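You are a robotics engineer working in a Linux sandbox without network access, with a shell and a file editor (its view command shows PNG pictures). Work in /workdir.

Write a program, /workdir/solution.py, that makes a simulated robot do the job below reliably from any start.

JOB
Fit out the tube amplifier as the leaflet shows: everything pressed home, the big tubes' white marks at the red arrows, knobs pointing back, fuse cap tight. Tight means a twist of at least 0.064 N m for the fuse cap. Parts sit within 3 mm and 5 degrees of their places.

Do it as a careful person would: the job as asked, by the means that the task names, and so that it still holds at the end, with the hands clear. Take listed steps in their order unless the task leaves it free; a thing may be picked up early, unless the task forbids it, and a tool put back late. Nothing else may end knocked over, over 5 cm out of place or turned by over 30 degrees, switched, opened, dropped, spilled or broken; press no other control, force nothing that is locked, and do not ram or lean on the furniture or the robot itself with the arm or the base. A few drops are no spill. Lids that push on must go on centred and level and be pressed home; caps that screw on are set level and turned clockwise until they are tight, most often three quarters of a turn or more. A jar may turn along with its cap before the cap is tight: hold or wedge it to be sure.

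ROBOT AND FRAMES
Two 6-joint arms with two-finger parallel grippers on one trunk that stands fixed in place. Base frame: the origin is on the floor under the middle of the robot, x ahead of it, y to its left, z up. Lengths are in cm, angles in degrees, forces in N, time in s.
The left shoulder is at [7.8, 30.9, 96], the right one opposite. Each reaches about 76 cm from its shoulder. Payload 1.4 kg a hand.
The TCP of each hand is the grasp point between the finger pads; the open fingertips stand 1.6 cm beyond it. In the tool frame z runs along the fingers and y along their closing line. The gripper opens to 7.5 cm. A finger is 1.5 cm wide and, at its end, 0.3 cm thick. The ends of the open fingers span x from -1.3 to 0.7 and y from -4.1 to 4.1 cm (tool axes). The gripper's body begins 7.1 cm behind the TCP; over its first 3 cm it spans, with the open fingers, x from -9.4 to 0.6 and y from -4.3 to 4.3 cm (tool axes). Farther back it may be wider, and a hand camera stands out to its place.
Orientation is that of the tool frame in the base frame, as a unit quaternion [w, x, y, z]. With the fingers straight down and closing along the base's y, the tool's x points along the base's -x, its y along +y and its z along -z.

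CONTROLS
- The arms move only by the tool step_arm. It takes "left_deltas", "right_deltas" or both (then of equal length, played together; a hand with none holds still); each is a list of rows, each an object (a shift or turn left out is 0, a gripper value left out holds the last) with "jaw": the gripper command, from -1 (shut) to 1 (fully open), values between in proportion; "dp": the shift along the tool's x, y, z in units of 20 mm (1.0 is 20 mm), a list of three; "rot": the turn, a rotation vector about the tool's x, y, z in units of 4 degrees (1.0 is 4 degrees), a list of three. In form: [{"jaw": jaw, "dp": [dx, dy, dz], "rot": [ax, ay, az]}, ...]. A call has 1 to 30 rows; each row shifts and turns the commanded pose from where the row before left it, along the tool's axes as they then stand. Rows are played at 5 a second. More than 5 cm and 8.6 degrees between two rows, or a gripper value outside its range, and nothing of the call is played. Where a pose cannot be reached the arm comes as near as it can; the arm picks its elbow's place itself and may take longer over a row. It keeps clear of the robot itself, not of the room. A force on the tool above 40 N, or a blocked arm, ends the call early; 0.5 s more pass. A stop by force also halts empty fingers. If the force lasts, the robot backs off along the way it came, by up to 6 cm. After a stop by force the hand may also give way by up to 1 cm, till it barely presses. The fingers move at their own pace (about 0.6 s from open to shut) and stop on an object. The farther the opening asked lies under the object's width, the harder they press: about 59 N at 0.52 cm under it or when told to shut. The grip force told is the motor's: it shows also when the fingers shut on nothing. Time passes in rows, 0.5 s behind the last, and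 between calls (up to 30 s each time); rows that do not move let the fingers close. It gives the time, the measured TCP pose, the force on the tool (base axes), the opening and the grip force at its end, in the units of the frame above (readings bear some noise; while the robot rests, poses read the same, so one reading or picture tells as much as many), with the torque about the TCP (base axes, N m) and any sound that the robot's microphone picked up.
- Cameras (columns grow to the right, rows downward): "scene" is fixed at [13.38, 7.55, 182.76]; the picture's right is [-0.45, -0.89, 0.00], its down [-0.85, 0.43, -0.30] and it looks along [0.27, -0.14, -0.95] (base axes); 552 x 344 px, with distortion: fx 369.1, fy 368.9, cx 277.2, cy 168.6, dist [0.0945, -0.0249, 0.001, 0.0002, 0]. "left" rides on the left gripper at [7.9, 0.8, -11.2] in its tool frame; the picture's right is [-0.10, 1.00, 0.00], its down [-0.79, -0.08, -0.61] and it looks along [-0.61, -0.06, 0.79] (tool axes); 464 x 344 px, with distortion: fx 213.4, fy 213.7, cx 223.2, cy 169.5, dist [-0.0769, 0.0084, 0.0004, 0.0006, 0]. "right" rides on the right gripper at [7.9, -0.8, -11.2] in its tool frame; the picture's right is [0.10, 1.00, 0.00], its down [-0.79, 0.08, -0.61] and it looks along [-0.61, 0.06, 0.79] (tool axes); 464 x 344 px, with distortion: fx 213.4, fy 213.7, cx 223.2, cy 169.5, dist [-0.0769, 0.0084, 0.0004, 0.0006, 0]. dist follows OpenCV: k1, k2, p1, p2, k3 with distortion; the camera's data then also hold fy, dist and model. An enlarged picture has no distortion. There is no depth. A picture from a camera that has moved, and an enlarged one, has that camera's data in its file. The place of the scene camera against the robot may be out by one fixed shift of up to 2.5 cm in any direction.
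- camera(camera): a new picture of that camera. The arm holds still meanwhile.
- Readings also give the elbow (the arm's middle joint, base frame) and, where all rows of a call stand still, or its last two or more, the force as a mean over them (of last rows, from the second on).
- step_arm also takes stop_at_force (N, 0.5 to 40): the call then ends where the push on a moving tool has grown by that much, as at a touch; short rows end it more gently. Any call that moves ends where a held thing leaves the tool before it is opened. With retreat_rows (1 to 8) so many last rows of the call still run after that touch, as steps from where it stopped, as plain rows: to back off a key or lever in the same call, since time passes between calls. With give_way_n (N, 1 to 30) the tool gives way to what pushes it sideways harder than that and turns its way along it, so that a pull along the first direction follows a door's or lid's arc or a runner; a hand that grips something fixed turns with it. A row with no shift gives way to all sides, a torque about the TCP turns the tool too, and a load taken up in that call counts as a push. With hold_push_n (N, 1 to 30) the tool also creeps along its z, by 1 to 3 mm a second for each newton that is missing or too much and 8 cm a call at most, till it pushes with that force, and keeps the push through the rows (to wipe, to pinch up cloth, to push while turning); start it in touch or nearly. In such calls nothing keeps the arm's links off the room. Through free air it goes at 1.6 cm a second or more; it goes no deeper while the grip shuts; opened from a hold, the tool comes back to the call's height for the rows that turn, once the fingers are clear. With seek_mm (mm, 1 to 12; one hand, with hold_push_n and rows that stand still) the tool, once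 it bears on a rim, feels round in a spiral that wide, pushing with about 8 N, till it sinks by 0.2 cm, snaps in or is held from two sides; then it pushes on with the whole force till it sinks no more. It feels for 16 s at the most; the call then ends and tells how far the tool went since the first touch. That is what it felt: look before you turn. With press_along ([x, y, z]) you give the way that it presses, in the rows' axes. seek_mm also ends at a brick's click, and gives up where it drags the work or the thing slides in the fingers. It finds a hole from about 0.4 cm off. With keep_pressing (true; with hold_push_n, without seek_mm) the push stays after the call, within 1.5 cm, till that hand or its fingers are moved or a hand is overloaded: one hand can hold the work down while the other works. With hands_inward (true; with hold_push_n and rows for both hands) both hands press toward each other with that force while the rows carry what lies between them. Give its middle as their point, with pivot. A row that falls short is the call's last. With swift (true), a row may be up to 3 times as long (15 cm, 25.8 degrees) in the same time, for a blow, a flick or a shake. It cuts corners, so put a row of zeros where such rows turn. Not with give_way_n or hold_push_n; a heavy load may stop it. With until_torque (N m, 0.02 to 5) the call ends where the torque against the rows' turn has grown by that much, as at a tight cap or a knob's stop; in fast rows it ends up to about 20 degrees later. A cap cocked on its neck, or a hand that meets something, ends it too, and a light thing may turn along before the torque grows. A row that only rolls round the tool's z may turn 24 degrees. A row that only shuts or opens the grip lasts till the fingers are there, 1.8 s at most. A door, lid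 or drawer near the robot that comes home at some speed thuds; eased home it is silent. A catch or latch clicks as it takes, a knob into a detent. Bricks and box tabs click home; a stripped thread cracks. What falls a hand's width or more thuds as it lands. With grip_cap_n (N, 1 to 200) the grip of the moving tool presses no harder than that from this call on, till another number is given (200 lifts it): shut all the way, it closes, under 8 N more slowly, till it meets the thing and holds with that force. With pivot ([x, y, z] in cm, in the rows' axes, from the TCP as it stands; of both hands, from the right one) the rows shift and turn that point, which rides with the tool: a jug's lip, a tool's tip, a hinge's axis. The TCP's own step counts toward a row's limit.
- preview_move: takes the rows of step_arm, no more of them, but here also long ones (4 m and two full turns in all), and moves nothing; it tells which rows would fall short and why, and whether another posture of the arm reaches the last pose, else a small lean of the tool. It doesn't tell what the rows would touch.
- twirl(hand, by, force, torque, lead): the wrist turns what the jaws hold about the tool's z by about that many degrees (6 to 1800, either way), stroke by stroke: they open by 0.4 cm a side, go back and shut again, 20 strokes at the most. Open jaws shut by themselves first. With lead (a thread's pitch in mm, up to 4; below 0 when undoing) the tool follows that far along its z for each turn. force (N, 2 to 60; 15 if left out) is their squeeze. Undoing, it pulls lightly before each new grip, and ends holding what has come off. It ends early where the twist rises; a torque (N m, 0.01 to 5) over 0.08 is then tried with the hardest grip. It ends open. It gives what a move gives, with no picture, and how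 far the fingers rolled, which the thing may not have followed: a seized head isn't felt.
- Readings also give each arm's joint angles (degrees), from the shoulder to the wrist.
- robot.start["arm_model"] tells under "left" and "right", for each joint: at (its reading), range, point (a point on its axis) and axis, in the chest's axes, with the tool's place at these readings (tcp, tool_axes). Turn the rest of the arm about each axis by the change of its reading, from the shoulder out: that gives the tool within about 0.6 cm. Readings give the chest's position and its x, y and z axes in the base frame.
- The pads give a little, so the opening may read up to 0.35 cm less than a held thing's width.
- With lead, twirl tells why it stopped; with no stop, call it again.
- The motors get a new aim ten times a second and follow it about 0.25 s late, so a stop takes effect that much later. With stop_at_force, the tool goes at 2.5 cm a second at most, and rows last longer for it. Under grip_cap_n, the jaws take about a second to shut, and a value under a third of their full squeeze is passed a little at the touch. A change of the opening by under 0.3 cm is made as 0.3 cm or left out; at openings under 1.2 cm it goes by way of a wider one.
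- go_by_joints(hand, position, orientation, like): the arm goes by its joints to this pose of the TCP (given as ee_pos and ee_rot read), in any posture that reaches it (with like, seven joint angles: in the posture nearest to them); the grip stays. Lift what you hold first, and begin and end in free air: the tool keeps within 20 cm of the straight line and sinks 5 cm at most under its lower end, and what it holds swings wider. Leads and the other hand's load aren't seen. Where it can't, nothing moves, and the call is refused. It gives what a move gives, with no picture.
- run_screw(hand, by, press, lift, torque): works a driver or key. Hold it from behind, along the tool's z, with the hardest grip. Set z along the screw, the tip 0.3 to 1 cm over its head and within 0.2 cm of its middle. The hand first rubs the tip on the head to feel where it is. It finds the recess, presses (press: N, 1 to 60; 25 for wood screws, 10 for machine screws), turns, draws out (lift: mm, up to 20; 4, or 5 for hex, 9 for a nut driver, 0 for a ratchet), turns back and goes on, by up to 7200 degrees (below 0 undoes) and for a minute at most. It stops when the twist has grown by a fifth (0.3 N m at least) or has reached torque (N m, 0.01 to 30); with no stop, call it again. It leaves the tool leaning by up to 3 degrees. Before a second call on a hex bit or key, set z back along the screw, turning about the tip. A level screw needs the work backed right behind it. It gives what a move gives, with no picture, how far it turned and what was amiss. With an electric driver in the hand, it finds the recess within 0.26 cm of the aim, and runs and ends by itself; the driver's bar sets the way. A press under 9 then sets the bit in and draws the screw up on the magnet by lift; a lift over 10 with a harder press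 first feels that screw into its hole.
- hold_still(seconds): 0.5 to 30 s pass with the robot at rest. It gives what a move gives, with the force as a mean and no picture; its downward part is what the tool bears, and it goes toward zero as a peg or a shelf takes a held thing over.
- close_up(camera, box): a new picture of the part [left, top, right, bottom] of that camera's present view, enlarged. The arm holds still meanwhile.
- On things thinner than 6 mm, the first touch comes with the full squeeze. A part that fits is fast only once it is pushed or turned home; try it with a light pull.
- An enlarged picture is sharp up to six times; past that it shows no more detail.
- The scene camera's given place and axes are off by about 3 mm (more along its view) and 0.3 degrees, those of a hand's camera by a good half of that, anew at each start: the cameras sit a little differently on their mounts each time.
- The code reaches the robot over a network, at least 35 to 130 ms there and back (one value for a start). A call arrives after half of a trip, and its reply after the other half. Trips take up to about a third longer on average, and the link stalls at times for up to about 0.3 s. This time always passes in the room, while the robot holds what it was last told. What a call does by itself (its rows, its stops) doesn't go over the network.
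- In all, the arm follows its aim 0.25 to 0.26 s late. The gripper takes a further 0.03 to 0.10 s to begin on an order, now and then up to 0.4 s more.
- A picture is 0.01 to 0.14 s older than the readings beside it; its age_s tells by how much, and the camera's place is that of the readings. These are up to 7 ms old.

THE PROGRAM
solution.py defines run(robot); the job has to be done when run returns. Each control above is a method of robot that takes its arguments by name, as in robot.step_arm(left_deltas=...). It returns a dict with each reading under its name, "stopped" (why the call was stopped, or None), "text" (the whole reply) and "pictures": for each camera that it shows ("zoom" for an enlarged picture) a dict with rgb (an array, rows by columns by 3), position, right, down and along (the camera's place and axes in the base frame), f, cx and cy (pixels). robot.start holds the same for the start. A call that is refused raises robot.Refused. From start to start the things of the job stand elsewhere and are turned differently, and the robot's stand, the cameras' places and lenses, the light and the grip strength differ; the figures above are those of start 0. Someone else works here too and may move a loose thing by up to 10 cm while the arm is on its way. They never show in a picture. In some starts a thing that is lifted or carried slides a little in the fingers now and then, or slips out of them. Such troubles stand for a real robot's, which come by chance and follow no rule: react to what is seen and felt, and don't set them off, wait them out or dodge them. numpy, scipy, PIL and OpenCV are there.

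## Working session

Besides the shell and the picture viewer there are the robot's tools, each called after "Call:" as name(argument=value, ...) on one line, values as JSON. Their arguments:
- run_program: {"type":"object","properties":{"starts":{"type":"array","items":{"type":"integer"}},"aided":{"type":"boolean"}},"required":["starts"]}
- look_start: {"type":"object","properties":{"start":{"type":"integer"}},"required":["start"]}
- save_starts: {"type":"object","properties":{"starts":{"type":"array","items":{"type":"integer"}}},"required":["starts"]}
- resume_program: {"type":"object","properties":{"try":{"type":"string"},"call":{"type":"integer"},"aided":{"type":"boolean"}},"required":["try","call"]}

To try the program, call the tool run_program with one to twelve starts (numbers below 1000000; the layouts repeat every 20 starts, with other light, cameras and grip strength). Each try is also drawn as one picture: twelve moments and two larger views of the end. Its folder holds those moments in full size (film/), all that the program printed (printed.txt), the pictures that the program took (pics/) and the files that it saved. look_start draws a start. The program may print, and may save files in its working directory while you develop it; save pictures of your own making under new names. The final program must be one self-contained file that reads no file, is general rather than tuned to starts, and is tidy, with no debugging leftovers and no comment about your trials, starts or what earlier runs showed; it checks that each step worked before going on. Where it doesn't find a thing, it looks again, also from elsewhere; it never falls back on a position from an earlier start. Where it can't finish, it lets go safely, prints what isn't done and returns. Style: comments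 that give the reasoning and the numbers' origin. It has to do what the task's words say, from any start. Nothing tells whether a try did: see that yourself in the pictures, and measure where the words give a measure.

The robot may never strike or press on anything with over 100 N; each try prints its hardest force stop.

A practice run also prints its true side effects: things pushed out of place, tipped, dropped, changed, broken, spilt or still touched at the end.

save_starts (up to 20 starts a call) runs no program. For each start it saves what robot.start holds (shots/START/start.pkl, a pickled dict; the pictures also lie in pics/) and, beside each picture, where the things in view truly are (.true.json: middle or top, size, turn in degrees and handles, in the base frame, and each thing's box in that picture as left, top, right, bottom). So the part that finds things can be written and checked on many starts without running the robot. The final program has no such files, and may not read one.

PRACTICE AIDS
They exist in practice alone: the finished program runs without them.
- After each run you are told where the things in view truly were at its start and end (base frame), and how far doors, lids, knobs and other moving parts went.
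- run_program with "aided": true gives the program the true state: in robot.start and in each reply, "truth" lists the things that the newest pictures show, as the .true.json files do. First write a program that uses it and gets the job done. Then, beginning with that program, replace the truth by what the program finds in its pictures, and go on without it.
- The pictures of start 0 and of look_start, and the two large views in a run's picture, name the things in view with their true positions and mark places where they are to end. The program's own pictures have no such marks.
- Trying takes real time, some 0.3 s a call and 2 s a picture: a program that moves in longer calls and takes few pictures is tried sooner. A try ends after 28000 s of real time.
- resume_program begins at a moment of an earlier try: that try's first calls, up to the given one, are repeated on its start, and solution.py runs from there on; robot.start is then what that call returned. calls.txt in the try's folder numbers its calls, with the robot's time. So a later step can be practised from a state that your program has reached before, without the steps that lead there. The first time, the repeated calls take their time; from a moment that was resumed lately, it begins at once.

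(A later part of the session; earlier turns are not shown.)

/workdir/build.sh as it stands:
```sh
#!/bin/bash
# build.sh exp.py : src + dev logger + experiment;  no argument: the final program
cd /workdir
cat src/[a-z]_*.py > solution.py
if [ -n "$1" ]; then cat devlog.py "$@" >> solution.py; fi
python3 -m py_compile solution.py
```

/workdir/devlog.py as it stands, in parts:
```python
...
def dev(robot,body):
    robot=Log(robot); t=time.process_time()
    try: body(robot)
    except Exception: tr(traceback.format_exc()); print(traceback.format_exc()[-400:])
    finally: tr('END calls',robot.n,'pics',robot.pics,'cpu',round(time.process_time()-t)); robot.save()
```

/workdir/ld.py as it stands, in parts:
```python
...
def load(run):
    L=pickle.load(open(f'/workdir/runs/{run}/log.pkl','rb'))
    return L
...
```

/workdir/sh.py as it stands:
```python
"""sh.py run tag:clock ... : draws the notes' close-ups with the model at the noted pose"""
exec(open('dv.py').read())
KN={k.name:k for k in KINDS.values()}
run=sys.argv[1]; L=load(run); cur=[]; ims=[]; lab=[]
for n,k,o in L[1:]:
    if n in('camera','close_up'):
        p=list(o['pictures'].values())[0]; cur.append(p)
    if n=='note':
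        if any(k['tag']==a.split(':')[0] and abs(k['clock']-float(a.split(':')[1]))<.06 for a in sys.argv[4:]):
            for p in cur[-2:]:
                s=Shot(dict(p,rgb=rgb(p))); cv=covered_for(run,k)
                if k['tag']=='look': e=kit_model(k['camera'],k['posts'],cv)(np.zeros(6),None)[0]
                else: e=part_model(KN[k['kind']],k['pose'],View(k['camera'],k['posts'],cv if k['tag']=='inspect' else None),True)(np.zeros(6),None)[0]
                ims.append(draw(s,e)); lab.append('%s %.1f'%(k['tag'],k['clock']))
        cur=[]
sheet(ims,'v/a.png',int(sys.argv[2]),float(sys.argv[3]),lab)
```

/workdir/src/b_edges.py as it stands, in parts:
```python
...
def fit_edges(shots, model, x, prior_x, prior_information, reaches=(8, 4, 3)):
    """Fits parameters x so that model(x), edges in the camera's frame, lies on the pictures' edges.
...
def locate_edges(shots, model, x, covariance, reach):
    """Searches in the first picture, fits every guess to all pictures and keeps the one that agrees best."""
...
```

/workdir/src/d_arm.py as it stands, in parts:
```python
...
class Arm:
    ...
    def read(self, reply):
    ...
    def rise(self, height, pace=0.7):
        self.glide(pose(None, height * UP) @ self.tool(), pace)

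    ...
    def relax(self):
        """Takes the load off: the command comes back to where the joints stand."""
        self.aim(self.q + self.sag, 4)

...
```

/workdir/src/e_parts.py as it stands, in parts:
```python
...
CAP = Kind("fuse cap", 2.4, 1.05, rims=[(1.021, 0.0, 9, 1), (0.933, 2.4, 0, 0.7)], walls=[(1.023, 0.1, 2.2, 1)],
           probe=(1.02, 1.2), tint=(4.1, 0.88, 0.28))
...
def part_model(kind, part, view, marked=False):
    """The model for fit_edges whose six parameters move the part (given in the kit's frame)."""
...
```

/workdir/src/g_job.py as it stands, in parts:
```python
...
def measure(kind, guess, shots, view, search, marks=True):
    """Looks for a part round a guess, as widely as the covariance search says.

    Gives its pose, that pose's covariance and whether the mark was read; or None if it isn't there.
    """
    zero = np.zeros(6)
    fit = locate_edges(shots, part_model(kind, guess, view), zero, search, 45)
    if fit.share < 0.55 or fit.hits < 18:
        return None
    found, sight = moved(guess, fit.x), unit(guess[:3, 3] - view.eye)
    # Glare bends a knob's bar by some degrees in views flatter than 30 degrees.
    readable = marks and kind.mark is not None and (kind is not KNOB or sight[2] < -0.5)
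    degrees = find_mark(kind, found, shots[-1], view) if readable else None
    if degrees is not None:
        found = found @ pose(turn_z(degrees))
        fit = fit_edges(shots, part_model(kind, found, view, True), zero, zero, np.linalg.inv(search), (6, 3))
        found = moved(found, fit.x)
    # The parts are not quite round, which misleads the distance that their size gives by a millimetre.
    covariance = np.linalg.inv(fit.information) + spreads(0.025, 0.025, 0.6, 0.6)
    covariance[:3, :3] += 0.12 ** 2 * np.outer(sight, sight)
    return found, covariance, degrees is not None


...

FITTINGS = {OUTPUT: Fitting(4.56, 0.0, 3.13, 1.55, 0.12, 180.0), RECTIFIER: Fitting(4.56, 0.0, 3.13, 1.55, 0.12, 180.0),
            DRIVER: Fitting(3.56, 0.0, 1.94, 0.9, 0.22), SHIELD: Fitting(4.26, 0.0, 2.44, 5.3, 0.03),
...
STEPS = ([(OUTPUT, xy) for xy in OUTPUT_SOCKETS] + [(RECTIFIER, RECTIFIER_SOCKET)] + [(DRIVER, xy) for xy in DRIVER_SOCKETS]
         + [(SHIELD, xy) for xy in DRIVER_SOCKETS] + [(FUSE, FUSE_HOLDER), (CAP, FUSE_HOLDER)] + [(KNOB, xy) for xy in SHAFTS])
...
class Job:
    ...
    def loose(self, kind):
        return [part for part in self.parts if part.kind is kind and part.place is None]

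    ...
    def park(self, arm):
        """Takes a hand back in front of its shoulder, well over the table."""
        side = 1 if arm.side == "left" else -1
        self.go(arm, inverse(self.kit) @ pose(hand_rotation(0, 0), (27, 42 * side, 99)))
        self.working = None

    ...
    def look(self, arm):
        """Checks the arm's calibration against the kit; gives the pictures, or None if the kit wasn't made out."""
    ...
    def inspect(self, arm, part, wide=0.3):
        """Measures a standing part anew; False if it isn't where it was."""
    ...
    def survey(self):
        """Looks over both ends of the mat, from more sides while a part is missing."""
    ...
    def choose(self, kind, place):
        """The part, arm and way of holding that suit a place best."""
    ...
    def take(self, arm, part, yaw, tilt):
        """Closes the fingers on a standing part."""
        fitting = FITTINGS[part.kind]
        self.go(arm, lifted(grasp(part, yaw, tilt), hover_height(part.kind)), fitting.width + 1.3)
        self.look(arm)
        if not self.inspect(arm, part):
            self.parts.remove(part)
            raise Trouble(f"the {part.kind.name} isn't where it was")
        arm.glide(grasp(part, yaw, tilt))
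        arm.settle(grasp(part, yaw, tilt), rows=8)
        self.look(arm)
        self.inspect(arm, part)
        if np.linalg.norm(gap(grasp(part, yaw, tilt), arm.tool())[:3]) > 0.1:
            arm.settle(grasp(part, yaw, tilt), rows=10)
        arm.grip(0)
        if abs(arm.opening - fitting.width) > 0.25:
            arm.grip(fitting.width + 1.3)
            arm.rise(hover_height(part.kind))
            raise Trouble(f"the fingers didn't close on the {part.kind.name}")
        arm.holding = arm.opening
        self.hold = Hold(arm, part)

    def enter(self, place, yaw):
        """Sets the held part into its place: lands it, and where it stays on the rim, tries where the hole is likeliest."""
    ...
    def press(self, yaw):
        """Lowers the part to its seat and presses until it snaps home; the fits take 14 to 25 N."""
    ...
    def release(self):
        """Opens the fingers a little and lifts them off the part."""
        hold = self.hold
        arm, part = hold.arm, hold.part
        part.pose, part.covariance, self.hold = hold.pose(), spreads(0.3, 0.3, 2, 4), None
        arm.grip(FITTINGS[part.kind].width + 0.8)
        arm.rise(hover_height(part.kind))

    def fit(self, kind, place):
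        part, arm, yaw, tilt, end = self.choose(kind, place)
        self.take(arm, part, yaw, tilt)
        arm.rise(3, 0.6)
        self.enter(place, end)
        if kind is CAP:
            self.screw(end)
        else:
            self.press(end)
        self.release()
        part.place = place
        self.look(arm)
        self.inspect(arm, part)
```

View /workdir/v/a.png

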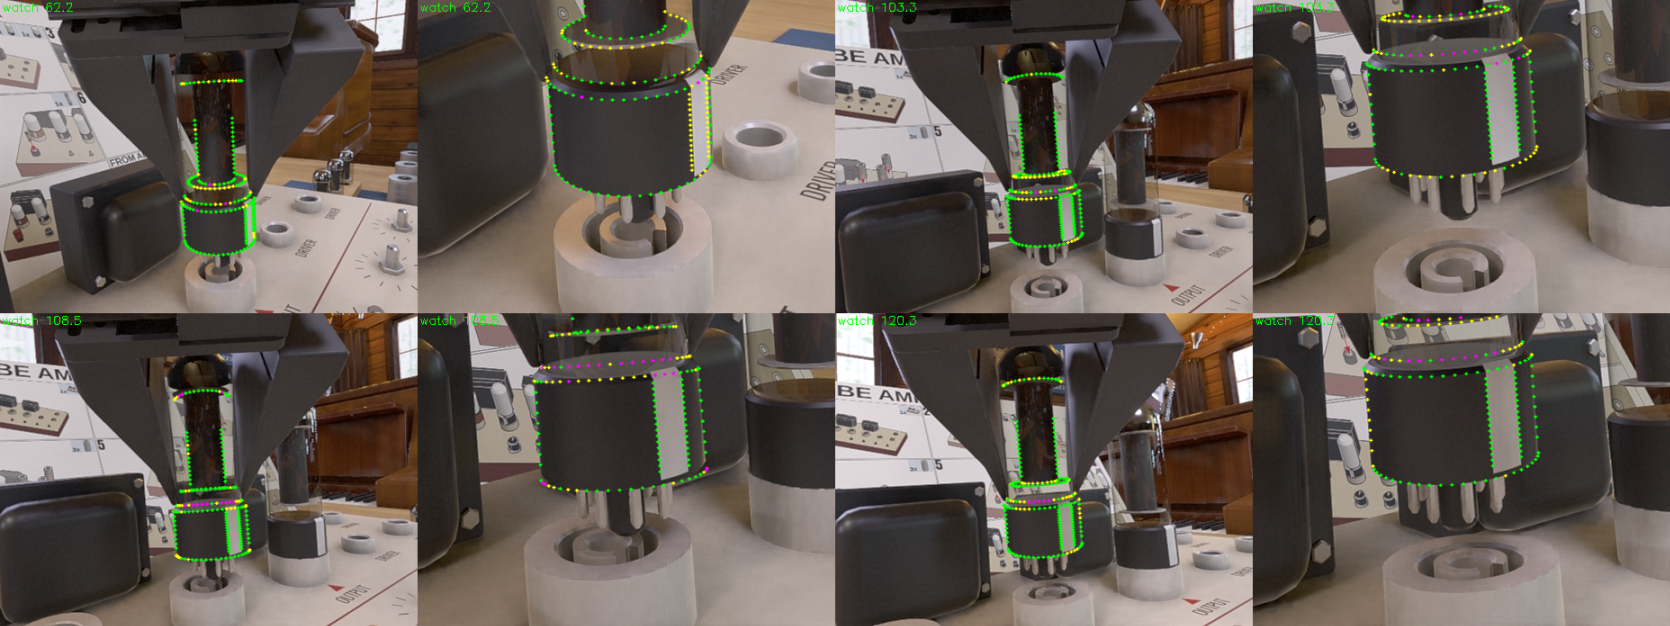

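```bash
cd /workdir && python3 - <<'E'
s=open('/workdir/src/g_job.py').read()
s=s.replace('''    zero = np.zeros(6)
    fit = locate_edges(shots, part_model(kind, guess, view), zero, search, 45)
''','''    zero, model = np.zeros(6), part_model(kind, guess, view)
    near = fit_edges(shots, model, zero, zero, np.linalg.inv(search), (10, 5, 3))
    far = locate_edges(shots, model, zero, search, 45)
    fit = far if far.share > near.share + 0.05 else near
''')
s=s.replace("0.0, 3.13,","0.0, 3.0,").replace("if abs(arm.opening - fitting.width) > 0.25:","if abs(arm.opening - fitting.width) > 0.3:")
a=s.index("    def fit(self, kind, place):")
s=s[:a]+'''    def fit(self, kind, place):
        if self.hold is None:
            if not self.loose(kind):
                self.survey()
            part, arm, yaw, tilt, self.end = self.choose(kind, place)
            self.take(arm, part, yaw, tilt)
            arm.rise(3, 0.6)
        arm, part = self.hold.arm, self.hold.part
        self.enter(place, self.end)
        if kind is CAP:
            self.screw(self.end)
        else:
            self.press(self.end)
        self.release()
        part.place = place
        self.look(arm)
        self.inspect(arm, part)

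    def recover(self):
        arm = self.working
        if self.hold and not arm.holding:
            self.parts.remove(self.hold.part)
            self.hold = None
        arm.relax()
        arm.rise(2)

    def work(self, steps):
        self.survey()
        for kind, place in steps:
            for _ in range(3):
                try:
                    self.fit(kind, place)
                    break
                except Trouble:
                    self.recover()
            else:
                return
        self.park(self.working)
'''
open('/workdir/src/g_job.py','w').write(s)
E
cat > x1.py <<'E'
def body(robot): Job(robot).work([s for s in STEPS if s[0] is not CAP])
def run(robot): dev(robot,body)
E
sed -i 's/print(traceback.format_exc()\[-400:\])/print(traceback.format_exc()[-100:])/' devlog.py
./build.sh x1.py; OMP_NUM_THREADS=1 python3 mock.py && grep -E "TROUBLE|END|Error" /tmp/mock/trace.txt | cut -c1-110
```

```text
mock time 89.72854733467102
 599.3 END calls 469 pics 250 cpu 90
```

Call:
run_program(starts=[9,11], aided=true)

```text
start 9: the program ran to its end; ended at 736 s after 555 calls; force stops 0; side effects: none; picture: runs/019_start9/film.png
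truly, at the start (base frame, cm): cartridge fuse middle [53.5, 21.5, 77.0], turned -90.0 degrees; rectifier tube middle [53.0, 30.0, 79.6], turned -55.0 degrees; output tube middle [45.5, 22.5, 80.7], turned -140.0 degrees; output tube middle [45.5, 30.0, 80.7], turned -70.0 degrees; driver tube middle [59.5, -21.5, 78.6], turned -90.0 degrees; driver tube middle [59.5, -26.7, 78.6], turned -90.0 degrees; driver tube middle [59.5, -31.9, 78.6], turned -90.0 degrees; tube shield middle [52.0, -21.1, 78.4], turned -90.0 degrees; tube shield middle [52.0, -26.7, 78.4], turned -90.0 degrees; tube shield middle [52.0, -32.3, 78.4], turned -90.0 degrees; fuse cap middle [60.0, 24.0, 76.6], turned -90.0 degrees; pointer knob middle [43.7, -12.8, 76.4], turned -65.0 degrees; pointer knob middle [43.7, -18.6, 76.4], turned -130.0 degrees; pointer knob middle [43.7, -24.4, 76.4], turned -25.0 degrees; pointer knob middle [43.7, -30.2, 76.4], turned -105.0 degrees
truly, at the end (base frame, cm): cartridge fuse middle [51.4, 13.0, 82.0], turned -91.0 degrees; rectifier tube middle [58.0, 13.0, 84.5], turned -91.0 degrees; output tube middle [58.0, 6.5, 85.6], turned -90.0 degrees; output tube middle [58.0, 0.0, 85.6], turned -91.0 degrees; tube shield middle [58.0, -12.5, 83.4], turned -90.0 degrees; tube shield middle [58.0, -6.5, 83.4], turned -91.0 degrees; tube shield middle [64.0, -12.5, 83.4], turned -87.0 degrees; fuse cap middle [60.0, 24.0, 76.6], turned -90.0 degrees; pointer knob middle [51.4, 4.5, 81.7], turned -90.0 degrees; pointer knob middle [51.4, -6.5, 81.7], turned -90.0 degrees; pointer knob middle [51.4, -1.0, 81.7], turned -90.0 degrees; pointer knob middle [51.4, -12.0, 81.7], turned -90.0 degrees

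start 11: the program ran to its end; ended at 397 s after 315 calls; force stops 1, the hardest at 52 N; side effects: ta shield is still touched; ta shield does not stay where it was left; picture: runs/019_start11/film.png
truly, at the start (base frame, cm): rectifier tube middle [53.0, 30.0, 79.6], turned -55.0 degrees; output tube middle [45.5, 22.5, 80.7], turned -140.0 degrees; output tube middle [45.5, 30.0, 80.7], turned -70.0 degrees; driver tube middle [59.5, -21.5, 78.6], turned -90.0 degrees; driver tube middle [59.5, -26.7, 78.6], turned -90.0 degrees; driver tube middle [59.5, -31.9, 78.6], turned -90.0 degrees; tube shield middle [52.0, -21.1, 78.4], turned -90.0 degrees; tube shield middle [52.0, -26.7, 78.4], turned -90.0 degrees; tube shield middle [52.0, -32.3, 78.4], turned -90.0 degrees; fuse cap middle [60.0, 24.0, 76.6], turned -90.0 degrees; pointer knob middle [43.7, -12.8, 76.4], turned -65.0 degrees; pointer knob middle [43.7, -18.6, 76.4], turned -130.0 degrees; pointer knob middle [43.7, -24.4, 76.4], turned -25.0 degrees; pointer knob middle [43.7, -30.2, 76.4], turned -105.0 degrees
truly, at the end (base frame, cm): rectifier tube middle [58.0, 13.0, 84.5], turned -89.0 degrees; output tube middle [58.0, 6.5, 85.6], turned -90.0 degrees; output tube middle [58.0, 0.0, 85.6], turned -91.0 degrees; driver tube middle [58.0, -12.5, 83.3], turned -91.0 degrees; driver tube middle [58.0, -6.5, 83.3], turned -90.0 degrees; driver tube middle [64.0, -12.5, 83.3], turned -90.0 degrees; tube shield middle [52.0, -21.1, 78.4], turned -90.0 degrees; tube shield middle [52.0, -26.7, 78.4], turned -90.0 degrees; tube shield middle [62.4, -12.9, 88.9], turned -101.0 degrees; fuse cap middle [60.0, 24.0, 76.6], turned -90.0 degrees; pointer knob middle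 [43.7, -12.8, 76.4], turned -65.0 degrees; pointer knob middle [43.7, -18.6, 76.4], turned -130.0 degrees; pointer knob middle [43.7, -24.4, 76.4], turned -25.0 degrees; pointer knob middle [43.7, -30.2, 76.4], turned -105.0 degrees; amplifier chassis middle [58.0, 0.0, 81.2], turned -90.0 degrees; amplifier kit board middle [55.0, 0.0, 75.7], turned -90.0 degrees
2, in motors
    raise Trouble("a pose is out of reach")
<run_path>.Trouble: a pose is out of reach
```

```bash
cd /workdir
cut -c1-170 runs/019_start11/trace.txt | grep -E '^ +[0-9]+\.[0-9] ' | sed -n '/===== shield/,$p'
```

```text
 340.4 ===== shield (6.0, -12.5) call 285
 340.4 choose [ -6.06 -32.33  -4.97] y0.0 t0.0 right (10, 45, np.float64(0.0012698435111196094))
 358.3 look True sh 0.96/288 inn [ 0.05 -0.02  0.26 -0.1  -0.36 -0.03]
 358.3 inspect shield True sh 1.00/100 [1.8] - [ -6.02 -32.32  -4.95] y-0.0 t0.1 err [-0.02 -0.01  0.01] tyaw -90.0 tilt 0
 364.0 inspect shield True sh 0.94/121 [0.6] - [ -6.02 -32.3   -4.94] y-0.0 t0.1 err [-0.02  0.    0.02] tyaw -90.0 tilt 0
 368.3 taken 2.21 inside [5.32 0.15 4.93]
 375.6 look False sh 1.00/21 inn [ 0.  0.  0.  0. -0. -0.]
 375.6 watch sh 0.93/123 [7.3, 0.8] - [  4.16 -12.68   9.73] y-0.4 t4.8 err [ 0.08 -0.1   0.08] tyaw -98.0 tilt 5 | raw [ 0.01  0.   -0.    0.01  0.   -0.07]
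 381.9 look False sh 0.98/49 inn [ 0.  0.  0. -0.  0.  0.]
 381.9 watch sh 0.94/123 [0.2] - [  4.01 -12.93   6.84] y-0.0 t3.1 err [-0.03  0.01  0.09] tyaw -98.0 tilt 3 | raw [-0.    0.    0.    0.04  0.01 -0.03]
 386.1 land [-1.83 -0.52  5.43] F [-1.6  0.4  1.9]
 387.2  aim [-1.94 -0.55  5.3 ] F [-2.9 -0.2  4.4]
 388.8  aim [-3.74 -1.14  4.78] F [-0.1 -0.7 -1. ]
 394.8 look False sh 0.95/51 inn [0. 0. 0. 0. 0. 0.]
 394.8 watch sh 0.89/115 [23.9, 3.5] - [  5.84 -12.3    5.93] y-1.3 t8.2 err [0.4  0.04 0.45] tyaw -100.0 tilt 8 | raw [ 0.01  0.01 -0.    0.03 -0.13  0.33]
 394.8 TROUBLE land a pose is out of reach
 396.8  aim [-1.25 -0.14  5.69] F [1.3 1.  0.7]
 396.8 Traceback (most recent call last):
 396.8 END calls 315 pics 178 cpu 75
```

```bash
cd /workdir && cut -c1-130 runs/019_start9/trace.txt | grep -E '^ +[0-9]+\.[0-9] ' | sed -n '/===== driver/,$p' | sed 's/stopped in row . (.* hand): //; s/; the commanded pose is now the measured one//; s/ | raw.*//' | grep -v -E 'choose|taken'
```

```text
 177.5 ===== driver tube (6.0, -12.5) call 172
 196.1 inspect driver tube True sh 0.88/53 [4.4] - [  1.58 -31.88  -4.5 ] y0.0 t0.1 err [ 0.07  0.02 -0.04] tyaw -90.0 tilt 0
 201.0 inspect driver tube False sh 0.00/0 [] - [  1.58 -31.88  -4.5 ] y0.0 t0.1 err [ 0.07  0.02 -0.04] tyaw -90.0 tilt 0
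 211.1 watch sh 0.85/51 [2.6] - [  5.98 -12.66   2.9 ] y0.3 t2.5 err [-0.01  0.06 -0.04] tyaw -90.0 tilt 2
 216.5 watch sh 0.95/57 [2.5] - [  5.92 -12.61   1.21] y-0.1 t0.6 err [ 0.05  0.   -0.13] tyaw -90.0 tilt 2
 220.7 land [ 0.03 -0.07  0.76] F [-4.4 -1.1  0.4]
 221.9  aim [-0.02 -0.09  0.13] F [-0.9 -0.3  4.1]
 224.4  aim [-0.22 -0.06 -0.16] F [2.5 1.9 9.6]
 225.8 !! 199 None snap
 225.8  aim [-0.32 -0.06 -0.61] F [-1.9  0.1 17.3]
 227.4  aim [-0.02  0.01  0.11] F [-2.7 -1.5 -0.9]
 227.4 pressed True
 230.8 inspect driver tube True sh 0.83/50 [0.6] - [  6.05 -12.51   0.16] y0.3 t1.0 err [ 0.    0.01 -0.08] tyaw -90.0 tilt 0
 230.8 ===== driver tube (0.0, -6.5) call 205
 241.1 inspect driver tube True sh 0.95/57 [1.7] - [  1.49 -26.69  -4.47] y-0.2 t0.7 err [-0.02 -0.02 -0.01] tyaw -90.0 tilt 0
 245.9 inspect driver tube True sh 0.87/52 [2.2] - [  1.52 -26.67  -4.49] y-0.4 t0.9 err [-0.01 -0.01 -0.03] tyaw -90.0 tilt 0
 256.4 watch sh 0.88/53 [3.4] - [-0.27 -6.79  2.76] y-0.2 t0.8 err [-0.04 -0.01 -0.08] tyaw -90.0 tilt 1
 261.7 watch sh 0.85/51 [2.0] - [-0.1  -6.5   1.16] y-0.6 t1.7 err [ 0.06  0.15 -0.08] tyaw -90.0 tilt 2
 265.9 land [ 0.14 -0.06  0.65] F [-0.3  0.   0.2]
 267.1  aim [-0.05 -0.02  0.08] F [0.2 0.2 3.1]
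 269.7  aim [-0.13 -0.11 -0.18] F [1.9 1.2 9.9]
 271.1 !! 231 None snap
 271.1  aim [-0.24 -0.17 -0.52] F [-0.3 -0.1 15.4]
 272.6  aim [0.07 0.03 0.11] F [-4.5 -0.5 -0.6]
 272.6 pressed True
 276.3 inspect driver tube True sh 0.92/55 [0.4] - [ 0.06 -6.39  0.08] y-0.8 t0.6 err [ 0.05  0.08 -0.16] tyaw -90.0 tilt 0
 276.3 ===== driver tube (0.0, -12.5) call 237
 284.4 inspect driver tube True sh 0.85/51 [2.3] - [  1.45 -21.49  -4.46] y0.1 t0.6 err [-0.07  0.    0.  ] tyaw -90.0 tilt 0
 289.1 inspect driver tube False sh 1.00/15 [] - [  1.45 -21.49  -4.46] y0.1 t0.6 err [-0.07  0.    0.  ] tyaw -90.0 tilt 0
 298.0 watch sh 0.93/56 [1.4] - [ -0.14 -12.3    2.71] y0.3 t1.4 err [-0.18  0.05  0.07] tyaw -88.0 tilt 1
 303.2 watch sh 0.85/51 [1.2] - [ -0.1  -12.67   1.29] y-0.1 t0.8 err [-0.16  0.04  0.05] tyaw -89.0 tilt 1
 307.5 land [-0.18 -0.13  0.85] F [-1.3 -0.9  1. ]
 308.7  aim [-0.16 -0.11  0.72] F [-2.7 -0.8  4.3]
 310.3  aim [-0.04 -0.1   0.95] F [-0.1 -0.1  0.1]
 314.9 watch sh 0.93/56 [2.8] - [  0.14 -12.5    1.8 ] y-0.1 t1.5 err [-0.13  0.09  0.06] tyaw -89.0 tilt 0
 319.0 land [0.15 0.1  0.89] F [-1.8 -1.3  1.9]
 320.2  aim [0.12 0.1  0.78] F [-0.2  0.5  6.4]
 321.8  aim [0.2  0.11 0.94] F [-3.3 -1.6 -0.2]
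 326.4 watch sh 0.88/53 [2.8] - [ -0.05 -12.36   1.49] y0.2 t0.1 err [-0.14  0.04  0.05] tyaw -88.0 tilt 2
 330.5 land [-0.15  0.03  0.34] F [-1.8 -0.7  0.9]
 333.1  aim [-0.34  0.03 -0.  ] F [ 1.8  1.7 12.1]
 334.5 !! 278 None snap
 334.5  aim [-0.54 -0.08 -0.34] F [-0.3 -0.1 15.2]
 336.1  aim [-0.19 -0.01  0.26] F [-2.  -0.9 -1.4]
 336.1 pressed True
 339.7 inspect driver tube True sh 0.88/53 [0.9] - [  0.01 -12.5    0.21] y-0.0 t1.1 err [-0.04  0.02 -0.03] tyaw -89.0 tilt 0
 339.7 ===== shield (6.0, -12.5) call 284
 356.4 inspect shield True sh 0.93/121 [1.2] - [ -6.03 -32.3   -4.94] y0.0 t0.1 err [-0.03 -0.    0.02] tyaw -90.0 tilt 0
 361.1 inspect shield True sh 0.90/101 [0.8] - [ -6.02 -32.3   -4.93] y0.0 t0.2 err [-0.03 -0.    0.03] tyaw -90.0 tilt 0
 372.3 look False sh 0.91/57 inn [ 0.  0.  0. -0. -0. -0.]
 372.3 watch sh 0.88/113 [1.3] - [  5.73 -12.73   6.92] y0.1 t0.6 err [-0.03 -0.03 -0.02] tyaw -90.0 tilt 1
 377.6 look False sh 0.92/59 inn [ 0.  0.  0. -0.  0. -0.]
 377.6 watch sh 0.67/61 [1.1] - [  5.87 -12.53   6.19] y-0.1 t0.1 err [-0.03 -0.03 -0.05] tyaw -90.0 tilt 0
 381.8 land [0.04 0.07 4.9 ] F [-2.  -1.7  0.6]
 386.1 !! 308 None snap
 386.1  aim [-0.26 -0.1  -0.67] F [-0.1  0.4 14.2]
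 387.7  aim [-0.07 -0.09 -0.18] F [-5.  -1.1 -0.1]
 387.7 pressed True
 391.1 inspect shield True sh 0.88/100 [0.9] - [  6.08 -12.51  -0.02] y-0.3 t0.2 err [ 0.09 -0.   -0.06] tyaw -87.0 tilt 0
 391.1 ===== shield (0.0, -6.5) call 314
 402.5 inspect shield True sh 0.91/119 [0.6] - [ -6.02 -26.7   -4.95] y0.0 t0.1 err [-0.02 -0.    0.01] tyaw -90.0 tilt 0
 407.4 inspect shield True sh 0.89/99 [0.2] - [ -6.02 -26.7   -4.96] y-0.0 t0.1 err [-0.01 -0.    0.  ] tyaw -90.0 tilt 0
 419.1 watch sh 0.95/121 [1.1] - [-0.   -6.61  6.57] y0.2 t1.7 err [-0.02 -0.01 -0.07] tyaw -91.0 tilt 1
 424.1 watch sh 0.93/119 [1.2] - [-0.04 -6.58  6.14] y-0.0 t0.3 err [ 0.05  0.11 -0.1 ] tyaw -91.0 tilt 0
 428.3 land [-0.05 -0.12  4.65] F [-2.9 -1.1  0.5]
 432.7  aim [-0.23 -0.24 -0.48] F [ 0.6  0.9 11.3]
 434.1 !! 339 None snap
 434.1  aim [-0.32 -0.24 -0.87] F [-1.7 -0.7 20.4]
 435.7  aim [ 0.    0.07 -0.1 ] F [-2.8 -0.3  0.6]
 435.7 pressed True
 439.1 inspect shield True sh 0.93/120 [0.5] - [-0.02 -6.5  -0.01] y-0.1 t0.2 err [-0.01 -0.   -0.05] tyaw -91.0 tilt 0
 439.1 ===== shield (0.0, -12.5) call 345
 446.3 inspect shield True sh 0.91/121 [0.5] - [ -6.01 -21.1   -4.96] y0.0 t0.0 err [-0.01  0.    0.  ] tyaw -90.0 tilt 0
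 451.1 inspect shield True sh 0.88/118 [0.4] - [ -6.01 -21.1   -4.96] y0.0 t0.1 err [-0.01 -0.   -0.  ] tyaw -90.0 tilt 0
 462.4 watch sh 0.95/122 [0.4] - [ -0.03 -12.59   7.23] y0.1 t0.3 err [ 0.07  0.02 -0.01] tyaw -90.0 tilt 0
 467.6 watch sh 0.93/120 [0.3] - [  0.04 -12.52   5.72] y-0.2 t0.1 err [ 0.03  0.08 -0.02] tyaw -90.0 tilt 0
 471.8 land [-0.23 -0.01  4.94] F [-3.8 -0.5 -0.3]
 476.2  aim [-0.38 -0.16 -0.43] F [-0.4  0.  10.2]
 477.6 !! 370 None snap
 477.6  aim [-0.45 -0.19 -0.84] F [ 1.3  0.  17.7]
 479.3  aim [-0.03  0.08 -0.08] F [-0.7  0.   1.9]
 479.3 pressed True
 482.7 inspect shield True sh 0.85/107 [0.4] - [  0.   -12.47  -0.  ] y0.1 t0.2 err [ 0.01  0.03 -0.04] tyaw -90.0 tilt 0
 482.7 ===== fuse (-6.6, 13.0) call 376
 494.4 inspect fuse True sh 0.88/30 [1.1] - [-4.52 21.53 -4.95] y-0.0 t0.2 err [-0.02  0.03  0.01] tyaw -90.0 tilt 0
 498.9 inspect fuse True sh 0.84/27 [1.6] - [-4.54 21.51 -4.96] y0.0 t0.0 err [-0.04  0.01  0.  ] tyaw -90.0 tilt 0
 508.0 watch sh 0.86/43 [3.7] - [-6.46 13.04  4.35] y-0.5 t2.8 err [-0.13  0.07  0.  ] tyaw -91.0 tilt 1
 513.4 watch sh 0.90/45 [3.9] - [-6.67 12.93  2.71] y0.0 t0.2 err [-0.17  0.13 -0.03] tyaw -90.0 tilt 2
 517.5 land [-0.02 -0.03  2.12] F [-1.3  1.4  1.9]
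 518.7  aim [-0.26  0.07  1.13] F [ 1.3 -1.1  0.9]
 521.5  aim [-0.25  0.06  0.27] F [ 1.8 -0.3  0.3]
 523.1  aim [-0.18  0.07  0.36] F [-0.2 -0.6 -0.5]
 523.1 pressed False
 526.5 inspect fuse False sh 0.30/15 [] - [-6.78 13.07  0.36] y0.1 t0.2 err [-0.18  0.07  0.32] tyaw -92.0 tilt 0
 526.5 ===== knob (-6.6, 4.5) call 408
 542.8 inspect knob True sh 0.91/73 [1.1] - [-14.31 -12.79  -4.94] y24.9 t0.0 err [-0.01  0.01  0.02] yaw -0.1 tilt 0
 547.4 inspect knob True sh 0.93/51 [2.6] - [-14.34 -12.75  -4.91] y24.9 t0.0 err [-0.04  0.05  0.05] yaw -0.1 tilt 0
 557.5 watch sh 0.91/72 [1.2] - [-7.06  3.91  2.91] y0.1 t1.6 err [-0.03  0.02 -0.03] yaw 0.1 tilt 1
 562.9 watch sh 0.90/69 [1.2] - [-6.64  4.53  1.89] y0.0 t0.1 err [-0.04  0.03 -0.05] yaw 0.0 tilt 0
 567.1 land [ 0.18 -0.01  1.38] F [1.3 0.7 0.2]
 568.3  aim [0.05 0.   1.19] F [-0.2 -0.6  5. ]
 569.9  aim [0.15 0.04 1.42] F [-1.2 -1.4 -0.2]
 574.5 watch sh 0.90/69 [1.3] - [-6.52  4.54  2.26] y0.0 t0.3 err [-0.03  0.04  0.02] yaw 0.0 tilt 1
 578.7 land [ 0.01 -0.    1.29] F [-1.  -0.8  2.5]
 579.9  aim [-0.13 -0.08  0.3 ] F [1.5 2.1 1.5]
 582.5  aim [-0.19 -0.11  0.01] F [ 1.  -0.3 11.6]
 583.9 !! 443 None snap
 583.9  aim [-0.28 -0.2  -0.37] F [-3.2 -2.9 19.2]
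 585.5  aim [-0.    0.    0.32] F [-1.7 -1.2  2.7]
 585.5 pressed True
 588.9 inspect knob True sh 0.91/77 [0.5] - [-6.62  4.51  0.32] y-0.0 t0.2 err [-0.01  0.01 -0.02] yaw -0.0 tilt 0
 588.9 ===== knob (-6.6, -1.0) call 449
 599.7 inspect knob True sh 0.93/89 [0.8] M [-14.3  -24.39  -4.96] y65.1 t0.2 err [-0.01  0.01 -0.  ] yaw 0.1 tilt 0
 604.6 inspect knob True sh 0.87/70 [0.7] - [-14.3  -24.39  -4.95] y65.1 t0.1 err [-0.    0.01  0.01] yaw 0.1 tilt 0
 616.1 watch sh 0.82/68 [0.4] - [-6.53 -1.31  3.15] y0.2 t0.7 err [-0.02  0.09 -0.09] yaw 0.2 tilt 1
 621.3 watch sh 0.84/69 [0.3] - [-6.61 -1.13  2.08] y-0.0 t0.1 err [-0.01  0.07 -0.06] yaw -0.0 tilt 0
 625.5 land [ 0.01 -0.09  1.31] F [-0.7 -0.8  1.2]
 626.7  aim [-0.07 -0.08  1.14] F [ 0.9 -0.3  4.9]
 628.3  aim [ 0.05 -0.07  1.25] F [ 0.8  1.8 -0.7]
 632.9 watch sh 0.84/69 [0.4] - [-6.81 -0.94  1.94] y0.1 t0.4 err [-0.    0.06 -0.1 ] yaw 0.1 tilt 0
 637.0 land [0.04 0.04 1.22] F [-1.2  0.3  0.5]
 638.2  aim [-0.1  -0.03  0.27] F [ 0.4 -1.2  3.3]
 640.8  aim [-0.29  0.01  0.02] F [ 0.8  1.7 12.2]
 642.2  aim [-0.41 -0.04 -0.23] F [ 2.1  1.1 16.7]
 643.6 !! 484 None snap
 643.6  aim [-0.58 -0.13 -0.63] F [ 0.3  0.6 20.3]
 645.2  aim [0.01 0.02 0.24] F [-1.3 -1.4  2.8]
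 645.2 pressed True
 648.5 inspect knob True sh 0.92/88 [0.4] M [-6.56 -0.98  0.27] y0.2 t0.4 err [ 0.05  0.02 -0.07] yaw 0.2 tilt 0
 648.5 ===== knob (-6.6, -6.5) call 490
 655.7 inspect knob True sh 0.88/83 [1.4] M [-14.28 -18.58  -4.97] y-40.1 t0.3 err [ 0.01  0.02 -0.01] yaw -0.1 tilt 0
 660.3 inspect knob True sh 0.90/60 [1.1] - [-14.26 -18.57  -4.97] y-40.1 t0.2 err [ 0.03  0.03 -0.01] yaw -0.1 tilt 0
 670.3 watch sh 0.80/67 [0.8] - [-6.78 -6.48  3.48] y0.1 t0.2 err [ 0.02  0.02 -0.06] yaw 0.1 tilt 0
 675.5 watch sh 0.83/68 [0.8] - [-6.5  -6.38  1.93] y0.1 t0.3 err [ 0.01  0.02 -0.01] yaw 0.1 tilt 0
 679.6 land [-0.03 -0.03  1.17] F [-0.7 -0.8  0.4]
 680.8  aim [-0.1  -0.02  0.43] F [2.3 1.  1.6]
 683.4  aim [-0.26 -0.03  0.06] F [ 1.2  0.8 10.6]
 684.8 !! 516 None snap
 684.8  aim [-0.37 -0.09 -0.23] F [ 1.9  1.4 16.6]
 686.4  aim [ 0.   -0.03  0.28] F [-1.1 -0.1  2.4]
 686.4 pressed True
 689.6 inspect knob True sh 0.92/89 [0.5] M [-6.56 -6.48  0.28] y-0.2 t0.2 err [ 0.04  0.02 -0.06] yaw -0.2 tilt 0
 689.6 ===== knob (-6.6, -12.0) call 522
 696.8 inspect knob True sh 0.92/87 [2.7] M [-14.29 -30.17  -4.95] y-15.3 t1.4 err [-0.01  0.03  0.01] yaw -0.3 tilt 0
 701.6 inspect knob True sh 0.89/68 [2.1] - [-14.3  -30.16  -4.95] y-15.3 t1.0 err [-0.01  0.04  0.01] yaw -0.3 tilt 0
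 711.2 watch sh 0.86/65 [1.2] - [ -6.45 -12.2    3.81] y-0.2 t0.9 err [-0.04  0.1  -0.03] yaw -0.2 tilt 1
 716.6 watch sh 0.87/66 [0.9] - [ -6.66 -11.93   1.94] y0.2 t0.4 err [-0.06  0.07  0.  ] yaw 0.2 tilt 0
 720.9 land [-0.05  0.04  1.12] F [-0.5  0.4 -0.3]
 722.0  aim [-0.08 -0.03  0.36] F [1.3 0.7 0.7]
 724.6  aim [-0.16 -0.2   0.11] F [ 0.5 -0.5  9.7]
 726.0 !! 548 None snap
 726.0  aim [-0.34 -0.21 -0.22] F [ 1.3  2.  15.4]
 727.6  aim [-0.05  0.02  0.25] F [-1.   0.5  0.2]
 727.6 pressed True
 730.8 inspect knob True sh 0.94/88 [0.3] M [ -6.61 -11.98   0.31] y-0.2 t0.1 err [-0.01  0.02 -0.03] yaw -0.2 tilt 0
 735.6 END calls 555 pics 289 cpu 121
```

```bash
cd /workdir && cat > tv.sh <<'E'
#!/bin/bash
# tv.sh run from to : trace between clock times
grep -E '^ *[0-9]+\.[0-9] ' /workdir/runs/$1/trace.txt | awk -v a=$2 -v b=$3 '$1>=a && $1<=b' | sed 's/stopped in row [0-9]* (.* hand): //; s/; the commanded pose is now the measured one//; s/ | raw.*//; s/  */ /g' | cut -c1-${W:-150}
E
chmod +x tv.sh; ./tv.sh 019_start11 0 400 | grep -E '=====|!!|taken|TROUBLE|pressed|look' ; python3 - <<'E'
exec(open('/workdir/dv.py').read())
L=load('019_start11')
for i,(n,k,o) in enumerate(L):
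    if n=='step_arm' and 355<o['clock']<376: print(o['clock'],len(k['right_deltas']),k['right_deltas'][0].get('jaw'),o['right_ee_pos'],o['right_gripper_width'],o['right_wrist_force'],o['right_joint angles'])
    if n=='note' and 355<k['clock']<376: print('   ',k['tag'],k['tool'][:3,3])
E
python3 sh.py 019_start11 4 .8 look:364.0 inspect:364.0 look:375.6 watch:375.6 look:381.9
```

```text
 4.3 look True sh 0.95/764 inn [-0.89 -0.76 1.3 0.98 -4.45 -0.35]
 24.5 look True sh 0.94/871 inn [-1.38 -0.84 1.32 -2.44 -0.36 0.97]
 31.5 ===== output tube (0.0, 0.0) call 54
 49.4 taken 3.07 inside [ 2.98 -0.18 3.5 ]
 71.1 !! 84 the arm was blocked snap
 72.7 pressed True
 77.2 ===== output tube (0.0, 6.5) call 91
 94.2 taken 2.9 inside [ 3.68 -0.1 3.11]
 116.6 !! 121 None snap
 118.2 pressed True
 122.7 ===== rectifier tube (0.0, 13.0) call 128
 138.8 taken 2.83 inside [ 3.27 -0.06 3.59]
 156.3 !! 156 None snap
 157.9 pressed True
 161.7 ===== driver tube (6.0, -12.5) call 163
 180.6 look True sh 0.92/216 inn [-0.19 0.38 0.23 0.26 0.24 0.12]
 189.5 taken 1.92 inside [2.47 0.08 2.79]
 220.2 !! 197 the arm was blocked None
 223.2 !! 198 None snap
 224.7 pressed True
 228.3 ===== driver tube (0.0, -6.5) call 204
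 242.5 look False sh 0.95/55 inn [ 0. 0. 0. 0. 0. -0.]
 246.7 taken 1.68 inside [ 2.48 0.15 -0.34]
 291.4 !! 245 None snap
 292.9 pressed True
 296.5 ===== driver tube (0.0, -12.5) call 251
 311.6 taken 1.94 inside [1.96 0.1 2.68]
 327.1 !! 274 None snap
 336.9 pressed False
 337.8 !! 281 the force on the tool passed its limit at 52 N (the readings are from after the stop) None
 340.4 ===== shield (6.0, -12.5) call 285
 358.3 look True sh 0.96/288 inn [ 0.05 -0.02 0.26 -0.1 -0.36 -0.03]
 368.3 taken 2.21 inside [5.32 0.15 4.93]
 375.6 look False sh 1.00/21 inn [ 0. 0. 0. 0. -0. -0.]
 381.9 look False sh 0.98/49 inn [ 0. 0. 0. -0. 0. 0.]
 394.8 look False sh 0.95/51 inn [0. 0. 0. 0. 0. 0.]
 394.8 TROUBLE land a pose is out of reach
358.3 11 -0.002666666666666595 [52.55, -32.18, 87.91] 3.74 [-0.4, -0.3, 0.0] [-5.5, 21.8, 0.0, 109.7, 7.6, 79.0, -11.6]
    look [ -5.74 -32.33   8.47]
    inspect [ -5.74 -32.33   8.47]
361.6 12 None [52.65, -32.31, 82.63] 3.74 [0.4, -0.7, 1.0] [-5.9, 28.7, 0.0, 112.9, -1.5, 78.5, -11.6]
364.0 9 None [52.65, -32.18, 82.64] 3.74 [0.9, 0.5, -0.5] [-5.6, 28.6, 0.0, 113.1, -1.8, 78.7, -11.6]
    look [ -5.61 -32.53   3.14]
    inspect [ -5.61 -32.53   3.14]
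367.1 11 None [52.23, -32.03, 81.5] 3.74 [0.3, 0.5, 0.3] [-5.5, 29.7, 0.0, 114.0, -3.1, 78.6, -11.6]
368.3 2 -1.0 [52.6, -32.07, 81.81] 2.21 [-0.1, 0.0, 0.7] [-5.6, 29.7, 0.0, 113.6, -3.3, 78.5, -11.6]
370.5 8 None [51.8, -31.96, 86.44] 2.21 [-0.8, -0.8, -1.6] [-5.5, 23.7, 0.0, 108.9, 10.1, 78.6, -11.6]
375.6 15 None [62.93, -13.11, 96.4] 2.18 [-1.0, 0.2, -0.7] [17.2, 53.8, 0.0, 35.5, 51.8, 94.0, 5.2]
    look [  4.6  -13.12  16.74]
    watch [  4.6  -13.12  16.74]
```

View /workdir/v/a.png

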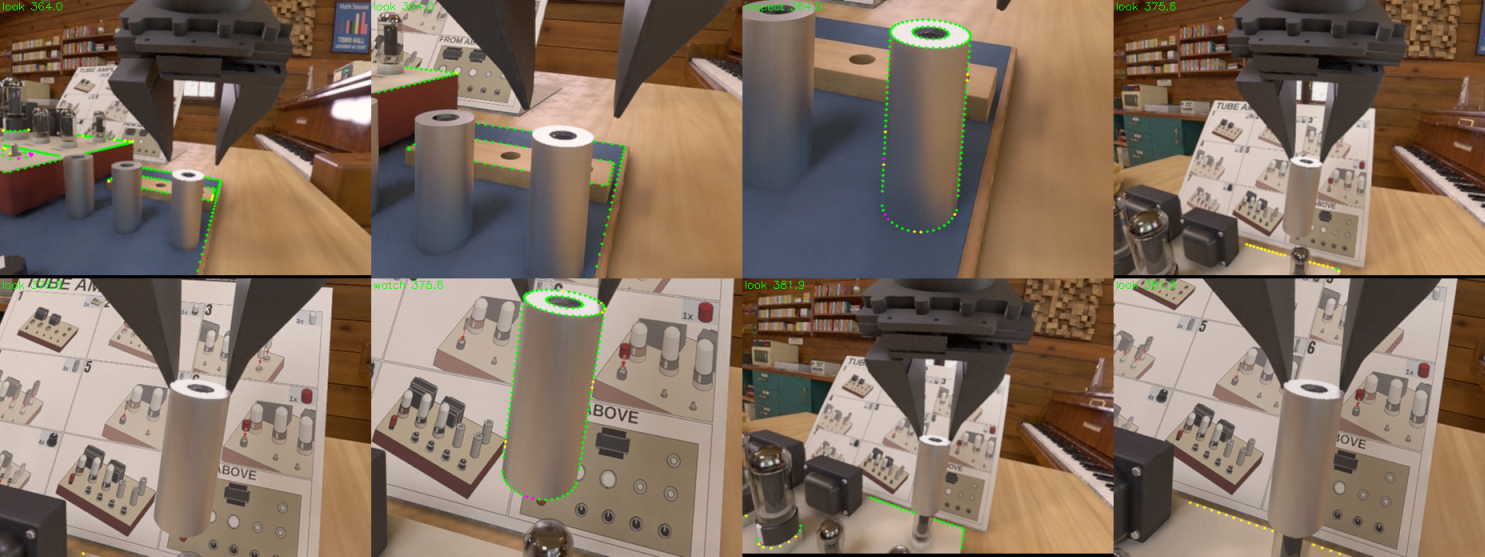

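```bash
cd /workdir && ./tv.sh 019_start11 205 247; ./tv.sh 019_start11 320 341; python3 - <<'E'
exec(open('/workdir/dv.py').read())
L=load('019_start11')
for i,(n,k,o) in enumerate(L):
    if n=='step_arm' and (214<o['clock']<238 or 325<o['clock']<346):
        rows=k['right_deltas']; w,x,y,z=o['right_ee_rot']; R=Rotation.from_quat([x,y,z,w]).as_matrix()
        print(o['clock'],len(rows),rows[0].get('jaw'),'sum',R@np.sum([r['dp'] for r in rows],0)*2,np.sum([r['rot'] for r in rows],0)*4,o['right_ee_pos'],o['right_wrist_force'],o['right_joint angles'][1:],[x for x in k if x!='right_deltas'],[x for x in o if not x.startswith(('left','right','chest')) and x not in('stopped','clock','pictures','truth')])
E
```

```text
 205.5 aim [0.01 0.06 0.86] F [-0.9 -0.1 5. ]
 207.1 aim [0.25 0.14 0.97] F [1.4 0.6 1.2]
 211.7 watch sh 0.95/57 [3.0] - [ 5.98 -12.43 1.54] y0.2 t0.1 err [-0.13 -0.02 -0. ] tyaw -90.0 tilt 1
 215.8 land [-0.11 -0.1 0.54] F [-3.5 -0.5 -1. ]
 218.3 aim [-0.35 -0.22 0.07] F [ 1. 1.2 11.1]
 220.2 !! 197 the arm was blocked None
 220.2 aim [-0.06 -0.1 0.34] F [-0.3 0.3 3.9]
 223.2 !! 198 None snap
 224.7 aim [-0.13 -0.05 -0.01] F [-8.7 -3.9 16.3]
 224.7 pressed True
 228.3 inspect driver tube True sh 0.82/41 [1.2] - [ 6.13 -12.44 0.18] y0.2 t1.9 err [ 0.04 0.03 -0.07] tyaw -90.0 tilt 0
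 228.3 ===== driver tube (0.0, -6.5) call 204
 228.3 choose [ 1.45 -26.7 -4.45] y-0.1 t0.1 right (10, 45, np.float64(-0.065095720040094))
 238.2 inspect driver tube True sh 0.74/29 [1.7] - [ 1.43 -26.69 -4.46] y-0.1 t0.2 err [-0.07 0. -0. ] tyaw -90.0 tilt 0
 242.5 look False sh 0.95/55 inn [ 0. 0. 0. 0. 0. -0.]
 242.5 inspect driver tube True sh 0.87/46 [4.0] - [ 1.45 -26.71 -4.57] y-0.1 t0.2 err [-0.04 -0.01 -0.11] tyaw -90.0 tilt 0
 246.7 taken 1.68 inside [ 2.48 0.15 -0.34]
 321.8 watch sh 0.87/52 [1.4] - [ -0.72 -12.81 1.38] y-0.2 t0.7 err [-0.15 -0.01 0.04] tyaw -91.0 tilt 1
 325.9 land [-0.26 -0.04 0.86] F [-2.5 -0.6 1.4]
 327.1 !! 274 None snap
 327.1 aim [-0.1 -0.02 0.16] F [-2.7 -1.3 6.1]
 329.6 aim [-0.25 -0.11 0.05] F [-1.5 -0.6 10.3]
 331.0 aim [-0.47 -0.25 -0.09] F [-4.6 -1.5 17.9]
 332.4 aim [-0.54 -0.27 -0.13] F [-5.5 -2.8 22. ]
 336.9 aim [-0.59 -0.16 0.03] F [ 1.8 1.1 11.2]
 336.9 pressed False
 337.8 !! 281 the force on the tool passed its limit at 52 N (the readings are from after the stop) None
 340.4 inspect driver tube True sh 0.82/49 [2.3] - [ 0.01 -12.47 0.1 ] y-0.3 t1.7 err [ 0.09 0.04 -0.14] tyaw -91.0 tilt 0
 340.4 ===== shield (6.0, -12.5) call 285
 340.4 choose [ -6.06 -32.33 -4.97] y0.0 t0.0 right (10, 45, np.float64(0.0012698435111196094))
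215.8 16 None sum [-0.87 -0.76 -1.62] [-0.19  1.48  0.17] [64.43, -12.73, 83.99] [-3.5, -0.5, -1.0] [63.7, 0.0, 43.3, 38.3, 87.4, -3.3] [] ['stops so far']
217.0 3 None sum [0.21 0.21 1.32] [ 0.29 -2.13 -0.02] [64.38, -12.64, 83.86] [3.1, 0.4, 0.1] [63.1, 0.0, 45.1, 36.7, 87.6, -3.2] [] ['stops so far']
218.3 4 None sum [-4.81 -1.52 -7.9 ] [-0.48 14.84  0.52] [64.14, -12.73, 83.52] [1.0, 1.2, 11.1] [62.6, 0.0, 46.6, 36.0, 87.8, -3.1] [] ['stops so far']
220.2 4 None sum [-1.57 -0.47 -4.19] [-0.23  6.4   0.22] [64.36, -12.62, 83.73] [-0.3, 0.3, 3.9] [63.0, 0.0, 45.4, 36.4, 87.6, -3.1] [] ['stops so far', 'stopped in row 4 (right hand)']
223.2 12 None sum [0. 0. 0.] [0. 0. 0.] [64.26, -12.66, 83.39] [-10.3, -4.1, 18.5] [61.1, 0.0, 50.4, 32.2, 87.6, -3.1] ['hold_push_n', 'press_along'] ['heard', 'stops so far']
224.7 5 None sum [-0.05  0.25  0.68] [-0.26 -0.73 -0.1 ] [64.22, -12.56, 83.39] [-8.7, -3.9, 16.3] [60.5, 0.0, 51.8, 31.0, 87.6, -3.2] [] ['stops so far']
225.9 2 -0.2693333333333333 sum [0. 0. 0.] [-0. -0.  0.] [65.21, -12.27, 81.09] [-1.5, -0.3, 4.0] [62.8, 0.0, 53.6, 24.5, 87.5, -3.2] [] ['stops so far']
228.3 9 None sum [1.16 0.34 2.98] [ 0.19 -3.59 -0.16] [66.42, -11.84, 81.09] [0.9, 0.0, 0.9] [63.7, 0.0, 53.4, 20.7, 87.2, -3.1] [] ['stops so far']
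325.9 16 None sum [ 0.07 -0.03 -2.09] [ 0.41  2.97 -0.41] [57.97, -12.76, 84.02] [-2.5, -0.6, 1.4] [50.6, 0.0, 66.1, 34.8, 100.7, 16.4] [] ['stops so far']
327.1 3 None sum [-1.25 -0.36 -2.1 ] [ 0.82  3.99 -0.73] [58.12, -12.76, 83.3] [-2.7, -1.3, 6.1] [51.9, 0.0, 65.3, 34.7, 100.9, 16.6] [] ['heard', 'stops so far']
328.2 3 None sum [1.22 0.24 3.29] [-1.62 -6.    1.03] [58.16, -12.86, 83.41] [2.4, 0.2, 0.7] [50.8, 0.0, 67.4, 32.7, 100.9, 16.5] [] ['stops so far']
329.6 4 None sum [-3.83 -1.1  -6.23] [ 2.45 12.21 -2.09] [58.01, -12.92, 83.19] [-1.5, -0.6, 10.3] [51.1, 0.0, 67.2, 33.2, 100.8, 16.4] [] ['stops so far']
331.0 4 None sum [-1.9  -0.57 -3.46] [ 1.36  6.8  -1.04] [57.83, -13.06, 83.06] [-4.6, -1.5, 17.9] [51.8, 0.0, 65.9, 35.0, 100.8, 16.4] [] ['stops so far']
332.4 4 None sum [-0.75 -0.15 -2.02] [ 0.35  3.22 -0.37] [57.77, -13.07, 83.01] [-5.5, -2.8, 22.0] [51.9, 0.0, 65.7, 35.3, 100.7, 16.4] [] ['stops so far']
335.4 12 None sum [0. 0. 0.] [-0. -0. -0.] [57.52, -13.09, 82.28] [-3.2, -0.5, 28.7] [51.5, 0.0, 68.2, 32.9, 100.7, 16.3] ['hold_push_n', 'press_along'] ['stops so far']
336.9 5 None sum [0.05 0.13 6.35] [-0.43 -1.51  0.31] [57.78, -12.96, 83.18] [1.8, 1.1, 11.2] [53.0, 0.0, 62.9, 38.0, 100.3, 16.6] [] ['stops so far']
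337.8 2 -0.2693333333333333 sum [0. 0. 0.] [ 0. -0. -0.] [56.36, -13.25, 81.67] [1.0, 0.0, -0.3] [54.5, 0.0, 62.6, 41.0, 99.4, 16.7] [] ['stops so far', 'stopped in row 1 (right hand)']
340.4 10 None sum [-0.55 -0.22 11.48] [-0.7  -2.33  0.4 ] [55.37, -13.64, 91.68] [-1.1, -0.5, -0.9] [48.5, 0.0, 50.7, 58.9, 99.4, 16.7] [] ['stops so far']
```

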